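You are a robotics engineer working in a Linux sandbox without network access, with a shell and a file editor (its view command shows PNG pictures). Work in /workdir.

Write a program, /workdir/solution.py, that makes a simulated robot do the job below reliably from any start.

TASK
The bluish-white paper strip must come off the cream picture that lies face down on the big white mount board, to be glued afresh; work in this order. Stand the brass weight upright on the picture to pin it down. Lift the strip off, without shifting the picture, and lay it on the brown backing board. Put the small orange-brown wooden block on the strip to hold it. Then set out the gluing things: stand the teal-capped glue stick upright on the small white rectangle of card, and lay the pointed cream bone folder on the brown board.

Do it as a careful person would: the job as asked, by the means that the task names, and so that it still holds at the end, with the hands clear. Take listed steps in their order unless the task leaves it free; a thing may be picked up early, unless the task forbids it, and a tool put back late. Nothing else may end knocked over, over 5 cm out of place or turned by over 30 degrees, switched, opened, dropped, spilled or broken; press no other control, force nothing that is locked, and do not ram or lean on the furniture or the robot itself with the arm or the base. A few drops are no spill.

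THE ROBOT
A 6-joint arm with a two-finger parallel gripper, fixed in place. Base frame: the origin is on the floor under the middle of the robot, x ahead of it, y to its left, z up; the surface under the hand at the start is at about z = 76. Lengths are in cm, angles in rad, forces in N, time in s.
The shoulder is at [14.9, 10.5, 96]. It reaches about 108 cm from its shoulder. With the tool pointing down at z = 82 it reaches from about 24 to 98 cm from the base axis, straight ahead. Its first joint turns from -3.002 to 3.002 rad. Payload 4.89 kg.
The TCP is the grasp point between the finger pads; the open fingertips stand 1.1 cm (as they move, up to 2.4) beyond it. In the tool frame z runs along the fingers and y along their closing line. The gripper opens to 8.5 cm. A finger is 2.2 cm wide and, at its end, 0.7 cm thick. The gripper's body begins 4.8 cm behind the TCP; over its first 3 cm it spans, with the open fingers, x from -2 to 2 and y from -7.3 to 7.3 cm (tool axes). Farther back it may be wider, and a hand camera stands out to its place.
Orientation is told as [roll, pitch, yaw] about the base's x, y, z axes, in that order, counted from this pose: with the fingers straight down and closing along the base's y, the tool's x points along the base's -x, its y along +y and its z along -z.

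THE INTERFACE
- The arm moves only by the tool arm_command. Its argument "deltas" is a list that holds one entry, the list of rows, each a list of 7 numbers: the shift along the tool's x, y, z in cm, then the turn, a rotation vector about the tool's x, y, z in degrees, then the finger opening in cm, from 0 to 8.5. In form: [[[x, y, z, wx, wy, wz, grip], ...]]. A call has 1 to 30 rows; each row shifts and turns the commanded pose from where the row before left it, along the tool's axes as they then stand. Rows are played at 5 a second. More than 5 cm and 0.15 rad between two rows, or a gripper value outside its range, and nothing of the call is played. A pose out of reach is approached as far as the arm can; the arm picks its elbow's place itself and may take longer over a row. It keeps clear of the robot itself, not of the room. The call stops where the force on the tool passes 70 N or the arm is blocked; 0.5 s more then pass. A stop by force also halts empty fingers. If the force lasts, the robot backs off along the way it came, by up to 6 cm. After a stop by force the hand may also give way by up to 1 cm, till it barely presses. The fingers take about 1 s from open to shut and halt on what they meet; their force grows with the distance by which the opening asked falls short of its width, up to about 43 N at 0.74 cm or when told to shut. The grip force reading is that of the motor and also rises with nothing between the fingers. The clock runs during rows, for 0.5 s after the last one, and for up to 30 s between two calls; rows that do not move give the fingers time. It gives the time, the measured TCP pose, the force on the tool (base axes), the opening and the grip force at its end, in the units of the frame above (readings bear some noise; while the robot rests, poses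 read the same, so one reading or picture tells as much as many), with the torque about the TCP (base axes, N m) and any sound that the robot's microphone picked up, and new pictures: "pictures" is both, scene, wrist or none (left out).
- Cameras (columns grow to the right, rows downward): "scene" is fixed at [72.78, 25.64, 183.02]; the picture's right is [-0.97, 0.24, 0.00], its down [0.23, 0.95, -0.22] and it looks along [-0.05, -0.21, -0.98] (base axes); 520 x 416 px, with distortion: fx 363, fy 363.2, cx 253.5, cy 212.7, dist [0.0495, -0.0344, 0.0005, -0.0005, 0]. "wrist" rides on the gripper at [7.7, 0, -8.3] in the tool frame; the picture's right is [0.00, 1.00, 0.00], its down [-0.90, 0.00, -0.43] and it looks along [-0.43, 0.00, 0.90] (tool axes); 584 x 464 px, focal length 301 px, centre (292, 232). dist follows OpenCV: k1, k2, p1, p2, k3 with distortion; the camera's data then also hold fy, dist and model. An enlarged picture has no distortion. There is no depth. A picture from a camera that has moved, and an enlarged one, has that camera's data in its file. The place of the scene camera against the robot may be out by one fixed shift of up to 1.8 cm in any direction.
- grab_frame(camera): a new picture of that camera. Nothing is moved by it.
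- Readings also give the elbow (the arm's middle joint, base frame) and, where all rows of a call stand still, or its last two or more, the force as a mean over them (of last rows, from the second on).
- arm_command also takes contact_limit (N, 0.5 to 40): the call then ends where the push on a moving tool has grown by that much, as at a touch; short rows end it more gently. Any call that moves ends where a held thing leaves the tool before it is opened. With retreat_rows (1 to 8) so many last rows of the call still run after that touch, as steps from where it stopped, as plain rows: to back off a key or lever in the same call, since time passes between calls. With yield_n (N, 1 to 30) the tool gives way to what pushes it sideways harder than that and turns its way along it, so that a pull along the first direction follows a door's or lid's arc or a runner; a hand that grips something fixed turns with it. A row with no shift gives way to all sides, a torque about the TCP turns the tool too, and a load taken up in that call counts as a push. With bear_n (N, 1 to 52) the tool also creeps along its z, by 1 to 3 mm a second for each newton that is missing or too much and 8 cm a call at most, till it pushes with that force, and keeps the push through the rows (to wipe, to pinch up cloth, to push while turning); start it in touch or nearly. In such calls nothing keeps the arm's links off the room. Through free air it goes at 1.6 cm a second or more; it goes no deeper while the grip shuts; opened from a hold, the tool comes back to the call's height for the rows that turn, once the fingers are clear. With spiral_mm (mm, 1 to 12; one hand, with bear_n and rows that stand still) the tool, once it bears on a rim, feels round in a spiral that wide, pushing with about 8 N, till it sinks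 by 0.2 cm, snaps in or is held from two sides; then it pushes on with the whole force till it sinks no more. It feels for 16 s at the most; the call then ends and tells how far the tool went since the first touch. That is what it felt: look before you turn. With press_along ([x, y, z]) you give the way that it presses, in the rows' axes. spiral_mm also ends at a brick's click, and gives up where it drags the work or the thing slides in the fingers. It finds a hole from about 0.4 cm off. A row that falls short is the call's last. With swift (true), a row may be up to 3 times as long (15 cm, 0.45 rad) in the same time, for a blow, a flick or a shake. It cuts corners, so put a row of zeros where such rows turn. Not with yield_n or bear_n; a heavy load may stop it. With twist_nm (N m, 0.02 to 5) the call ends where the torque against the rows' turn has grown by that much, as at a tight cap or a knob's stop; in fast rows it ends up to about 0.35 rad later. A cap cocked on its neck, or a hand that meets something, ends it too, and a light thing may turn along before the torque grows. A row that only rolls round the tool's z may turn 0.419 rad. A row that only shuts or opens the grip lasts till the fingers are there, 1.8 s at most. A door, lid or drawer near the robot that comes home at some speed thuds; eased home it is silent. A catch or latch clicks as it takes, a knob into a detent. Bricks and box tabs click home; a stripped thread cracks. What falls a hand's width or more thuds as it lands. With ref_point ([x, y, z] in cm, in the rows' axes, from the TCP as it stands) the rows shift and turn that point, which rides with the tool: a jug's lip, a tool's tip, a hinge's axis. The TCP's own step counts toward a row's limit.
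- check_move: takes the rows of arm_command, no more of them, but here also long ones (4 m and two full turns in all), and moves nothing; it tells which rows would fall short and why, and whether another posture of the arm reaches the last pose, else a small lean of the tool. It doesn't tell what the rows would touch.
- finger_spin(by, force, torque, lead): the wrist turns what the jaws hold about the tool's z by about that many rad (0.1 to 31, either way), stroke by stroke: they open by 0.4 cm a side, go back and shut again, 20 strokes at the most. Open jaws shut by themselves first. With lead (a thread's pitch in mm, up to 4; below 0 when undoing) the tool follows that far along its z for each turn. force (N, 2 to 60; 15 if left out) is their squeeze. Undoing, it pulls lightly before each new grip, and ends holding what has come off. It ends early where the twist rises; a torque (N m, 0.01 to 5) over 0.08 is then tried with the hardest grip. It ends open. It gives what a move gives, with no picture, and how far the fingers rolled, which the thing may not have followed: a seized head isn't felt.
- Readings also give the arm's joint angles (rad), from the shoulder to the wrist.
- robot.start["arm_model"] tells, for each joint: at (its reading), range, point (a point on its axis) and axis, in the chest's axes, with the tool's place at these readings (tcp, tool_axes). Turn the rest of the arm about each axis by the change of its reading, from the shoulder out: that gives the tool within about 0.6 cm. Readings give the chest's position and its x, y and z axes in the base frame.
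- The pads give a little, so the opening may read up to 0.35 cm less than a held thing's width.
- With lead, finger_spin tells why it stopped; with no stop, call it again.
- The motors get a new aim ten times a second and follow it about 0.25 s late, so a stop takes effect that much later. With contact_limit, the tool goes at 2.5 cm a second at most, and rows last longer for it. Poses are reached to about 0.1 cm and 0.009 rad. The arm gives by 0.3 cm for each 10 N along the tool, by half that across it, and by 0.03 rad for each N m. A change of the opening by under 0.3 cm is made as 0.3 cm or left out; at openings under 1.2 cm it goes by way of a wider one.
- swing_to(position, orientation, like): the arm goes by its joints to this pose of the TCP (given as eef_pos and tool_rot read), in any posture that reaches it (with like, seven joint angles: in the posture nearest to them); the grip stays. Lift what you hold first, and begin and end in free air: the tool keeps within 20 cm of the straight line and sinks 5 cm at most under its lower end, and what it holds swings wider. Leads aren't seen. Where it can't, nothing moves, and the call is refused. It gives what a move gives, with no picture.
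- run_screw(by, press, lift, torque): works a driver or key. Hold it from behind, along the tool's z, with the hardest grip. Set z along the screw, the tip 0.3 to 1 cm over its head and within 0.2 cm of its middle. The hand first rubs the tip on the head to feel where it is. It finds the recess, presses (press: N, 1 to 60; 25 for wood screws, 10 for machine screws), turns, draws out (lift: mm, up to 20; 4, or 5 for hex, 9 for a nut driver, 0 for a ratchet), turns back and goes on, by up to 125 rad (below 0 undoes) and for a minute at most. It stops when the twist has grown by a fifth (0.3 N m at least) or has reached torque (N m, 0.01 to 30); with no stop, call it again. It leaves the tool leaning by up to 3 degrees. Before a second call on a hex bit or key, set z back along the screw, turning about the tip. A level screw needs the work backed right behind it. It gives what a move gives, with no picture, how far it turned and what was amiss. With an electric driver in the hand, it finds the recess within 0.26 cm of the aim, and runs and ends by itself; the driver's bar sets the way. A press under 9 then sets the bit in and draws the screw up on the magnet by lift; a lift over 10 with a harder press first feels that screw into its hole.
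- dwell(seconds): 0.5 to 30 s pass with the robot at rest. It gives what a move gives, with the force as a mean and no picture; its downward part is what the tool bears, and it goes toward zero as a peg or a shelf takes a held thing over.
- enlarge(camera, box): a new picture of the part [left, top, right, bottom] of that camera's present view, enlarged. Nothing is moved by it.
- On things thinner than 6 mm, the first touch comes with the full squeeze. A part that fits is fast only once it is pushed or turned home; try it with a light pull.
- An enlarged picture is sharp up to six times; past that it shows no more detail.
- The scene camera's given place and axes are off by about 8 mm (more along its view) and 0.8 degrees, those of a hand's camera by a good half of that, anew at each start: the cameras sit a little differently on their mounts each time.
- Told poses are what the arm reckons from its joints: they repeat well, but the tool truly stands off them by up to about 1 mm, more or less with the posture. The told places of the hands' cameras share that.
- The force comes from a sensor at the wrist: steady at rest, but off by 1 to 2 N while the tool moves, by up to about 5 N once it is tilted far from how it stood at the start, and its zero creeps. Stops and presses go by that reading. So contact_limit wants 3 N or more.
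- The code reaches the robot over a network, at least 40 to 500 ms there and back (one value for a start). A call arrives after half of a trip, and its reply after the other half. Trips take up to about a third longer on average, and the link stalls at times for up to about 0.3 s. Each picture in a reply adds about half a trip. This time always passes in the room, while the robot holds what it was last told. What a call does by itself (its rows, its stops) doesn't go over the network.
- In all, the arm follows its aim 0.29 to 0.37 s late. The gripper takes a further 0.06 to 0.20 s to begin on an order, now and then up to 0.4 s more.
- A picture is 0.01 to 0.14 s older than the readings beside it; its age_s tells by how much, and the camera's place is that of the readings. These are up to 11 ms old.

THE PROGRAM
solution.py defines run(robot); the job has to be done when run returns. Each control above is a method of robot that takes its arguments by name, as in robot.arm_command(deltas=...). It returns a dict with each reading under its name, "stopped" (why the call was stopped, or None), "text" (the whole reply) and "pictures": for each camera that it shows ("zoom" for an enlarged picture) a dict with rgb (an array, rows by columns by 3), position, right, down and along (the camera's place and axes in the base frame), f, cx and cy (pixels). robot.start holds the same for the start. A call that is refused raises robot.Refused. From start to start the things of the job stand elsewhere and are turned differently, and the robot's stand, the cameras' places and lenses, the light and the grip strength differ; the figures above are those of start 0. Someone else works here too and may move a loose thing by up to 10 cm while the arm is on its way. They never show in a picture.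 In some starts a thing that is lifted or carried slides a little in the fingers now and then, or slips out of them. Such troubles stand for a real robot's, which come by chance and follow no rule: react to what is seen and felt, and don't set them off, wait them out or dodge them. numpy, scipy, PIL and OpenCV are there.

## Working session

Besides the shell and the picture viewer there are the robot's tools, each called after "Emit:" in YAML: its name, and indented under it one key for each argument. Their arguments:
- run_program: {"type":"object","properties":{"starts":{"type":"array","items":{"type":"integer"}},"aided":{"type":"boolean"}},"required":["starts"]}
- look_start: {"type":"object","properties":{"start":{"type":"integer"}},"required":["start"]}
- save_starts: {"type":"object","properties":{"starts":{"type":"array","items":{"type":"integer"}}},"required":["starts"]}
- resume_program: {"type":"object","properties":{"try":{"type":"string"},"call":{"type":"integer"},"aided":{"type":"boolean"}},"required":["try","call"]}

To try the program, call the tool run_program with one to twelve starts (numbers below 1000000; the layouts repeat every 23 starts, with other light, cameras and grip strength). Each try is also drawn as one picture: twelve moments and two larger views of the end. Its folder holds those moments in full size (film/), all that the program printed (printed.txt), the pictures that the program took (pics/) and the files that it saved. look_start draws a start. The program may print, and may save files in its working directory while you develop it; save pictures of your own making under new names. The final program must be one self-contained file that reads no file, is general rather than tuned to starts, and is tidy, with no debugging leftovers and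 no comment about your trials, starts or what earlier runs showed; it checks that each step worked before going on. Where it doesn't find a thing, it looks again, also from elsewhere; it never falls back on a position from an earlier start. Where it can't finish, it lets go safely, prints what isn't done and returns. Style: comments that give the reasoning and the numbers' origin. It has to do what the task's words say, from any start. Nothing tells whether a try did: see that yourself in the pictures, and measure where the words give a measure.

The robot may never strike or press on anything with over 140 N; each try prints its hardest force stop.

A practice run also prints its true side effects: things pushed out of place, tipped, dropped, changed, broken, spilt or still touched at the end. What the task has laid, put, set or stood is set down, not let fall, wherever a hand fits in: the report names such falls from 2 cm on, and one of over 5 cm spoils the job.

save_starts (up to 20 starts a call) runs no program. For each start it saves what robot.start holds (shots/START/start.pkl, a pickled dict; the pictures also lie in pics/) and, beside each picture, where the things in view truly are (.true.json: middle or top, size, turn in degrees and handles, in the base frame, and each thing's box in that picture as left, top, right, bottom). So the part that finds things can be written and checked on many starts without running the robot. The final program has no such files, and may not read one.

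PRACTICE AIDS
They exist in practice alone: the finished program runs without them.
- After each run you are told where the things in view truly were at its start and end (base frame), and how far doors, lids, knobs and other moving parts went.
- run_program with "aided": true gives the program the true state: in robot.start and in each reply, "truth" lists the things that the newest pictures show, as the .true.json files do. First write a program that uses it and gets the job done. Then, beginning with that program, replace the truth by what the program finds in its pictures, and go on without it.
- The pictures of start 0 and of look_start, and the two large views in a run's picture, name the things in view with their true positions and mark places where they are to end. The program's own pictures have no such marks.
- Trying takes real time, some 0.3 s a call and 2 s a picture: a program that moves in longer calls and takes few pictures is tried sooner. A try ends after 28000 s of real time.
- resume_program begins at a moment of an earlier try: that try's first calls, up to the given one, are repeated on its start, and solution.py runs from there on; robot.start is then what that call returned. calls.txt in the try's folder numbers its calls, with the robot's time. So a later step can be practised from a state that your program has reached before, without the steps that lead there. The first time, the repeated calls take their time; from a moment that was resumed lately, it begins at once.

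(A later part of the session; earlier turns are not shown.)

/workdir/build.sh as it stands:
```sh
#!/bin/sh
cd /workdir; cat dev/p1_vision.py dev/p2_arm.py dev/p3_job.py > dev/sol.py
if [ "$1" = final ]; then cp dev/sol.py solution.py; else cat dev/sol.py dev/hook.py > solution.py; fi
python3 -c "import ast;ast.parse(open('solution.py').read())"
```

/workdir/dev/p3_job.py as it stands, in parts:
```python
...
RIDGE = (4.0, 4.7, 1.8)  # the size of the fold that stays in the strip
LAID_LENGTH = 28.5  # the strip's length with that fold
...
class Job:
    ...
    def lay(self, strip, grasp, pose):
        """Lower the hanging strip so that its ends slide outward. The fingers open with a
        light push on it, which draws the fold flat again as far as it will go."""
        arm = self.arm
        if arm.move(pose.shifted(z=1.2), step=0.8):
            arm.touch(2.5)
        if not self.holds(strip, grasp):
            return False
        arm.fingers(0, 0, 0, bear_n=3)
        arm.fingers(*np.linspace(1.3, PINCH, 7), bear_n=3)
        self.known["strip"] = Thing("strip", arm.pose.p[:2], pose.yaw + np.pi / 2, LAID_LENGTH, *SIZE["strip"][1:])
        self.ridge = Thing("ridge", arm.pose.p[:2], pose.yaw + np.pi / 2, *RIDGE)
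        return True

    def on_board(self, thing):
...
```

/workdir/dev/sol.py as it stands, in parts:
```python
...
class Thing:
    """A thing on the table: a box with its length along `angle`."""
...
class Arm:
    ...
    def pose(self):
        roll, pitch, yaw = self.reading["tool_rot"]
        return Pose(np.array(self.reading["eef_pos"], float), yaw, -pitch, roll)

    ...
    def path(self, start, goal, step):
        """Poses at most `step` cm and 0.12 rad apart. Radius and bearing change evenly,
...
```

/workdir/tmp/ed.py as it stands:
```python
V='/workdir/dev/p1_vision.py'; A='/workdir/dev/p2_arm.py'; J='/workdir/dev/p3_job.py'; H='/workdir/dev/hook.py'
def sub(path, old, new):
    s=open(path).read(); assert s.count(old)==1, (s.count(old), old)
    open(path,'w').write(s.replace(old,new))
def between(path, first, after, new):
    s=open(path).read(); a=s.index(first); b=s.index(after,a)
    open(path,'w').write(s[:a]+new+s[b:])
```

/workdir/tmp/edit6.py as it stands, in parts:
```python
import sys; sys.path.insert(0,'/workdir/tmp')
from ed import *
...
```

```bash
cd /workdir && for s in 22 15; do echo == $s; sed -n '/^lay /,/^stand_glue/p' runs/044_start$s/log.txt | awk '/^lay /{n++} n>=1' | cut -c1-150 | grep -v 'gone?\|grasp' | awk '/^pick/{skip=1} /^carry/{skip=0} !skip' | head -42; done
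```

```text
== 22
lay   
      T strip [48.0, -70.0, 76.9] [[45.6, -58.6, 76.4], [50.4, -81.5, 76.3]] top 80.3 0.86
   #70 t182 n14 [48.14, -70.06, 79.59] [-0.0, -0.0, 0.01] F [-0.4, 0.1, 0.4] w 0.15 gf 9.9   
   #71 t185 n25 [48.16, -70.06, 78.98] [-0.0, -0.0, 0.01] F [0.1, 0.3, 0.9] w 0.15 gf 10.3 {'contact_limit': 3} stopped in row 10: the force on the to
   #72 t187 n3 [48.16, -70.07, 78.97] [-0.01, -0.0, 0.01] F [-0.1, 0.5, 3.6] w 0.15 gf 10.2 {'bear_n': 3}  
      T strip [48.0, -70.1, 76.7] [[45.5, -56.5, 76.5], [50.5, -83.7, 77.0]] top 78.8 0.99
   #73 t191 n7 [48.16, -70.12, 78.7] [-0.01, -0.0, 0.01] F [-0.1, 0.1, 1.5] w 4.23 gf 0.1 {'bear_n': 3}  
let_go 
   #74 t193 n2 [48.16, -70.12, 78.7] [-0.01, -0.0, 0.01] F [-0.1, 0.4, 1.2] w 4.23 gf 0.1   
      T strip [48.3, -70.2, 76.8] [[44.7, -57.6, 76.3], [52.8, -82.3, 76.8]] top 79.3 0.93
   #75 t194 n3 [48.15, -70.08, 83.94] [-0.01, -0.0, 0.01] F [0.6, 0.0, -0.6] w 4.23 gf 0.0   
   #76 t196 n2 [48.18, -70.08, 90.49] [-0.01, -0.0, 0.01] F [0.1, 0.3, -0.4] w 4.23 gf 0.1   
   #77 t199 n9 [46.16, -70.05, 101.02] [-0.0, -0.0, -1.05] F [0.0, 0.1, -0.5] w 8.52 gf 0.0   
  view 18 board True board(46.2,-70.0) e0.19|strip(48.4,-69.1) e1.08
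put_block
   #79 t204 n17 [73.16, -22.63, 101.23] [0.0, -0.0, -0.33] F [0.2, -0.5, -0.1] w 8.52 gf 0.1   
  view 19 block True block(73.5,-22.7) e0.23|card(87.1,-24.3) e0.14|folder(82.2,-8.3) e0.18
   #81 t209 n10 [73.46, -22.65, 90.53] [0.0, 0.0, 0.88] F [0.2, -0.1, 0.2] w 8.52 gf 0.1   
  view 20 block True block(73.6,-22.5) e0.32
carry   strip 
  route 27 h 2 2 2 2 2 2 2 2 2 2 2 2 2 2 2 2 2 2 2 2 2 2 2 2 2 2 2
      T pine offcut [47.6, -62.9, 78.3] -83.0 tilt 0
   #92 t236 n29 [47.75, -63.16, 80.14] [-0.0, -0.0, -1.45] F [0.5, 0.8, -0.2] w 2.01 gf 28.1   
  view 23 strip False 
      T pine offcut [47.5, -62.9, 77.9] -83.0 tilt 1
   #94 t238 n1 [47.63, -63.21, 79.74] [0.0, 0.0, -1.45] F [-0.1, -0.2, -0.1] w 2.01 gf 28.2 {'contact_limit': 6}  
      T pine offcut [47.5, -62.9, 77.2] -83.0 tilt 1
   #95 t241 n8 [47.66, -63.2, 79.0] [0.0, 0.0, -1.45] F [0.2, 0.1, 0.5] w 2.01 gf 27.9 {'contact_limit': 3}  
let_go 
      T strip [47.3, -70.1, 76.9] [[46.8, -57.1, 76.6], [48.7, -82.9, 76.5]] top 79.8 0.93
      T pine offcut [47.6, -62.3, 77.4] -93.0 tilt 3
   #96 t244 n6 [47.61, -63.2, 79.06] [0.0, 0.0, -1.45] F [-0.3, -0.3, 1.0] w 2.43 gf 0.1   
      T strip [46.8, -69.1, 77.4] [[49.6, -56.7, 76.4], [45.8, -81.7, 77.2]] top 80.9 0.89
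      T pine offcut [48.3, -61.3, 77.3] -109.0 tilt 5
   #97 t246 n2 [47.62, -63.19, 79.04] [0.0, 0.0, -1.45] F [0.1, 0.1, 0.2] w 3.84 gf 0.0   
      T strip [46.9, -69.2, 82.0] [[49.7, -58.0, 77.4], [46.2, -81.6, 82.2]] top 86.2 0.84
      T pine offcut [46.2, -58.9, 77.5] -126.0 tilt 120
   #98 t247 n3 [47.62, -63.19, 83.96] [0.0, 0.0, -1.45] F [0.2, 0.4, -0.3] w 3.84 gf 0.1   
      T strip [46.8, -69.1, 88.4] [[49.7, -58.5, 83.5], [45.7, -81.5, 88.4]] top 92.8 0.83
      T pine offcut [46.8, -59.4, 77.3] -126.0 tilt 90
   #99 t249 n2 [47.66, -63.23, 90.53] [0.0, 0.0, -1.45] F [0.1, 0.6, -0.1] w 3.84 gf 0.1   
      T strip [51.9, -73.4, 100.3] [[50.2, -62.5, 95.3], [55.4, -85.3, 100.4]] top 104.6 0.83
== 15
lay   
      T strip [80.0, 46.2, 76.9] [[68.6, 43.5, 77.0], [91.4, 49.0, 76.3]] top 80.2 0.84
   #88 t188 n14 [80.01, 46.1, 79.44] [0.0, 0.0, 1.6] F [0.5, 0.4, -0.3] w 0.16 gf 20.7   
      T strip [80.0, 46.2, 76.9] [[68.7, 43.5, 77.8], [91.5, 48.9, 76.3]] top 79.6 0.85
   #89 t190 n25 [80.03, 46.13, 78.93] [0.0, 0.0, 1.6] F [0.0, -0.1, 0.9] w 0.16 gf 20.7 {'contact_limit': 3} stopped in row 9: the force on the tool c
      T strip [80.1, 46.2, 77.0] [[68.7, 43.5, 78.0], [91.5, 48.9, 76.3]] top 79.6 0.85
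   #90 t191 n3 [80.04, 46.13, 78.91] [0.0, 0.0, 1.6] F [-0.3, 0.2, 4.0] w 0.16 gf 20.4 {'bear_n': 3}  
      T strip [80.0, 46.2, 76.9] [[66.7, 43.4, 77.9], [93.4, 49.1, 76.4]] top 78.8 0.97
   #91 t194 n7 [80.0, 46.12, 78.6] [0.0, 0.0, 1.6] F [0.2, 0.2, 1.4] w 4.22 gf 0.0 {'bear_n': 3}  
let_go 
   #92 t195 n2 [80.0, 46.12, 78.6] [0.0, 0.0, 1.6] F [0.2, 0.3, 1.7] w 4.22 gf 0.0   
      T strip [78.9, 46.3, 76.8] [[66.6, 44.4, 77.3], [91.2, 49.0, 76.3]] top 79.5 0.9
   #93 t196 n3 [79.98, 46.11, 83.92] [0.0, 0.0, 1.6] F [0.5, -0.1, -0.7] w 4.22 gf 0.0   
   #94 t197 n2 [80.01, 46.12, 90.51] [0.0, 0.0, 1.6] F [0.1, 0.0, -0.5] w 4.22 gf 0.1   
   #95 t200 n9 [80.15, 44.04, 101.02] [0.0, -0.0, 0.53] F [0.3, 0.4, -0.4] w 8.51 gf 0.0   
  view 23 board True board(80.1,44.1) e0.10|strip(80.7,46.5) e1.79
put_block
   #97 t204 n13 [47.69, 67.62, 100.91] [-0.01, 0.0, 1.02] F [0.4, 0.3, -0.1] w 8.51 gf 0.1   
  view 24 block True block(47.7,67.6) e0.15|folder(34.0,65.6) e0.06|glue(63.3,58.4) e0.23
   #99 t208 n8 [47.67, 67.56, 90.48] [0.0, -0.0, 1.97] F [0.2, 0.4, -0.1] w 8.51 gf 0.1   
  view 25 block True block(47.7,67.7) e0.20
carry   strip 
  route 30 h 2 2 2 2 2 2 2 2 2 2 2 2 2 2 2 2 2 2 2 2 2 2 2 2 2 2 2 2 2 2
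      T pine offcut [70.4, 46.8, 78.3] 13.0 tilt 0
   #110 t232 n30 [70.46, 46.85, 80.07] [-0.0, 0.0, 0.22] F [-0.4, 0.3, -0.2] w 1.98 gf 20.0   
      T pine offcut [73.0, 46.4, 78.3] -1.0 tilt 0
   #111 t233 n2 [73.11, 46.45, 80.08] [0.0, 0.0, -0.01] F [0.4, -0.1, -0.3] w 1.98 gf 20.1   
  view 28 strip False 
      T pine offcut [73.1, 46.5, 77.9] -1.0 tilt 0
   #113 t235 n1 [73.18, 46.53, 79.64] [0.0, 0.0, -0.01] F [0.1, 0.3, 0.4] w 1.98 gf 20.2 {'contact_limit': 6}  
      T strip [78.9, 46.3, 76.7] [[66.5, 44.4, 76.6], [91.1, 49.0, 76.3]] top 79.6 0.9
      T pine offcut [73.1, 46.5, 77.2] -1.0 tilt 0
   #114 t237 n7 [73.19, 46.56, 78.98] [0.0, 0.0, -0.01] F [0.1, -0.3, 0.2] w 1.98 gf 20.5 {'contact_limit': 3}  
let_go 
      T pine offcut [73.1, 46.5, 77.1] 0.0 tilt 1
   #115 t240 n6 [73.19, 46.56, 78.99] [0.0, 0.0, -0.01] F [0.0, 0.0, 0.1] w 2.43 gf 0.0   
   #116 t241 n2 [73.19, 46.56, 78.99] [0.0, 0.0, -0.01] F [0.0, 0.0, 0.4] w 3.84 gf 0.1   
   #117 t243 n3 [73.18, 46.55, 83.98] [0.0, 0.0, -0.01] F [0.0, 0.3, -0.5] w 3.84 gf 0.0   
   #118 t244 n2 [73.21, 46.57, 90.52] [0.0, 0.0, -0.01] F [0.2, -0.2, -0.6] w 3.84 gf 0.1   
   #119 t246 n5 [77.43, 44.45, 101.01] [-0.0, -0.16, 0.56] F [0.4, 0.6, -0.6] w 8.51 gf 0.0   
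  view 29 strip True block(73.3,46.6) e0.21|board(80.0,44.1) e0.09|strip(80.8,46.5) e1.95
stand_glue
```

```bash
cd /workdir && cat > tmp/edit7.py <<'EOF'
import sys; sys.path.insert(0,'/workdir/tmp')
from ed import *
sub(J,'''        self.ridge = Thing("ridge", arm.pose.p[:2], pose.yaw + np.pi / 2, *RIDGE)
''','''        self.ridge = Thing("ridge", arm.pose.p[:2], pose.yaw + np.pi / 2, *RIDGE)
        self.ridge.height *= 2 if strip.length == LAID_LENGTH else 1  # pinched twice
''')
EOF
python3 tmp/edit7.py && ./build.sh
```

```text
(no output)
```

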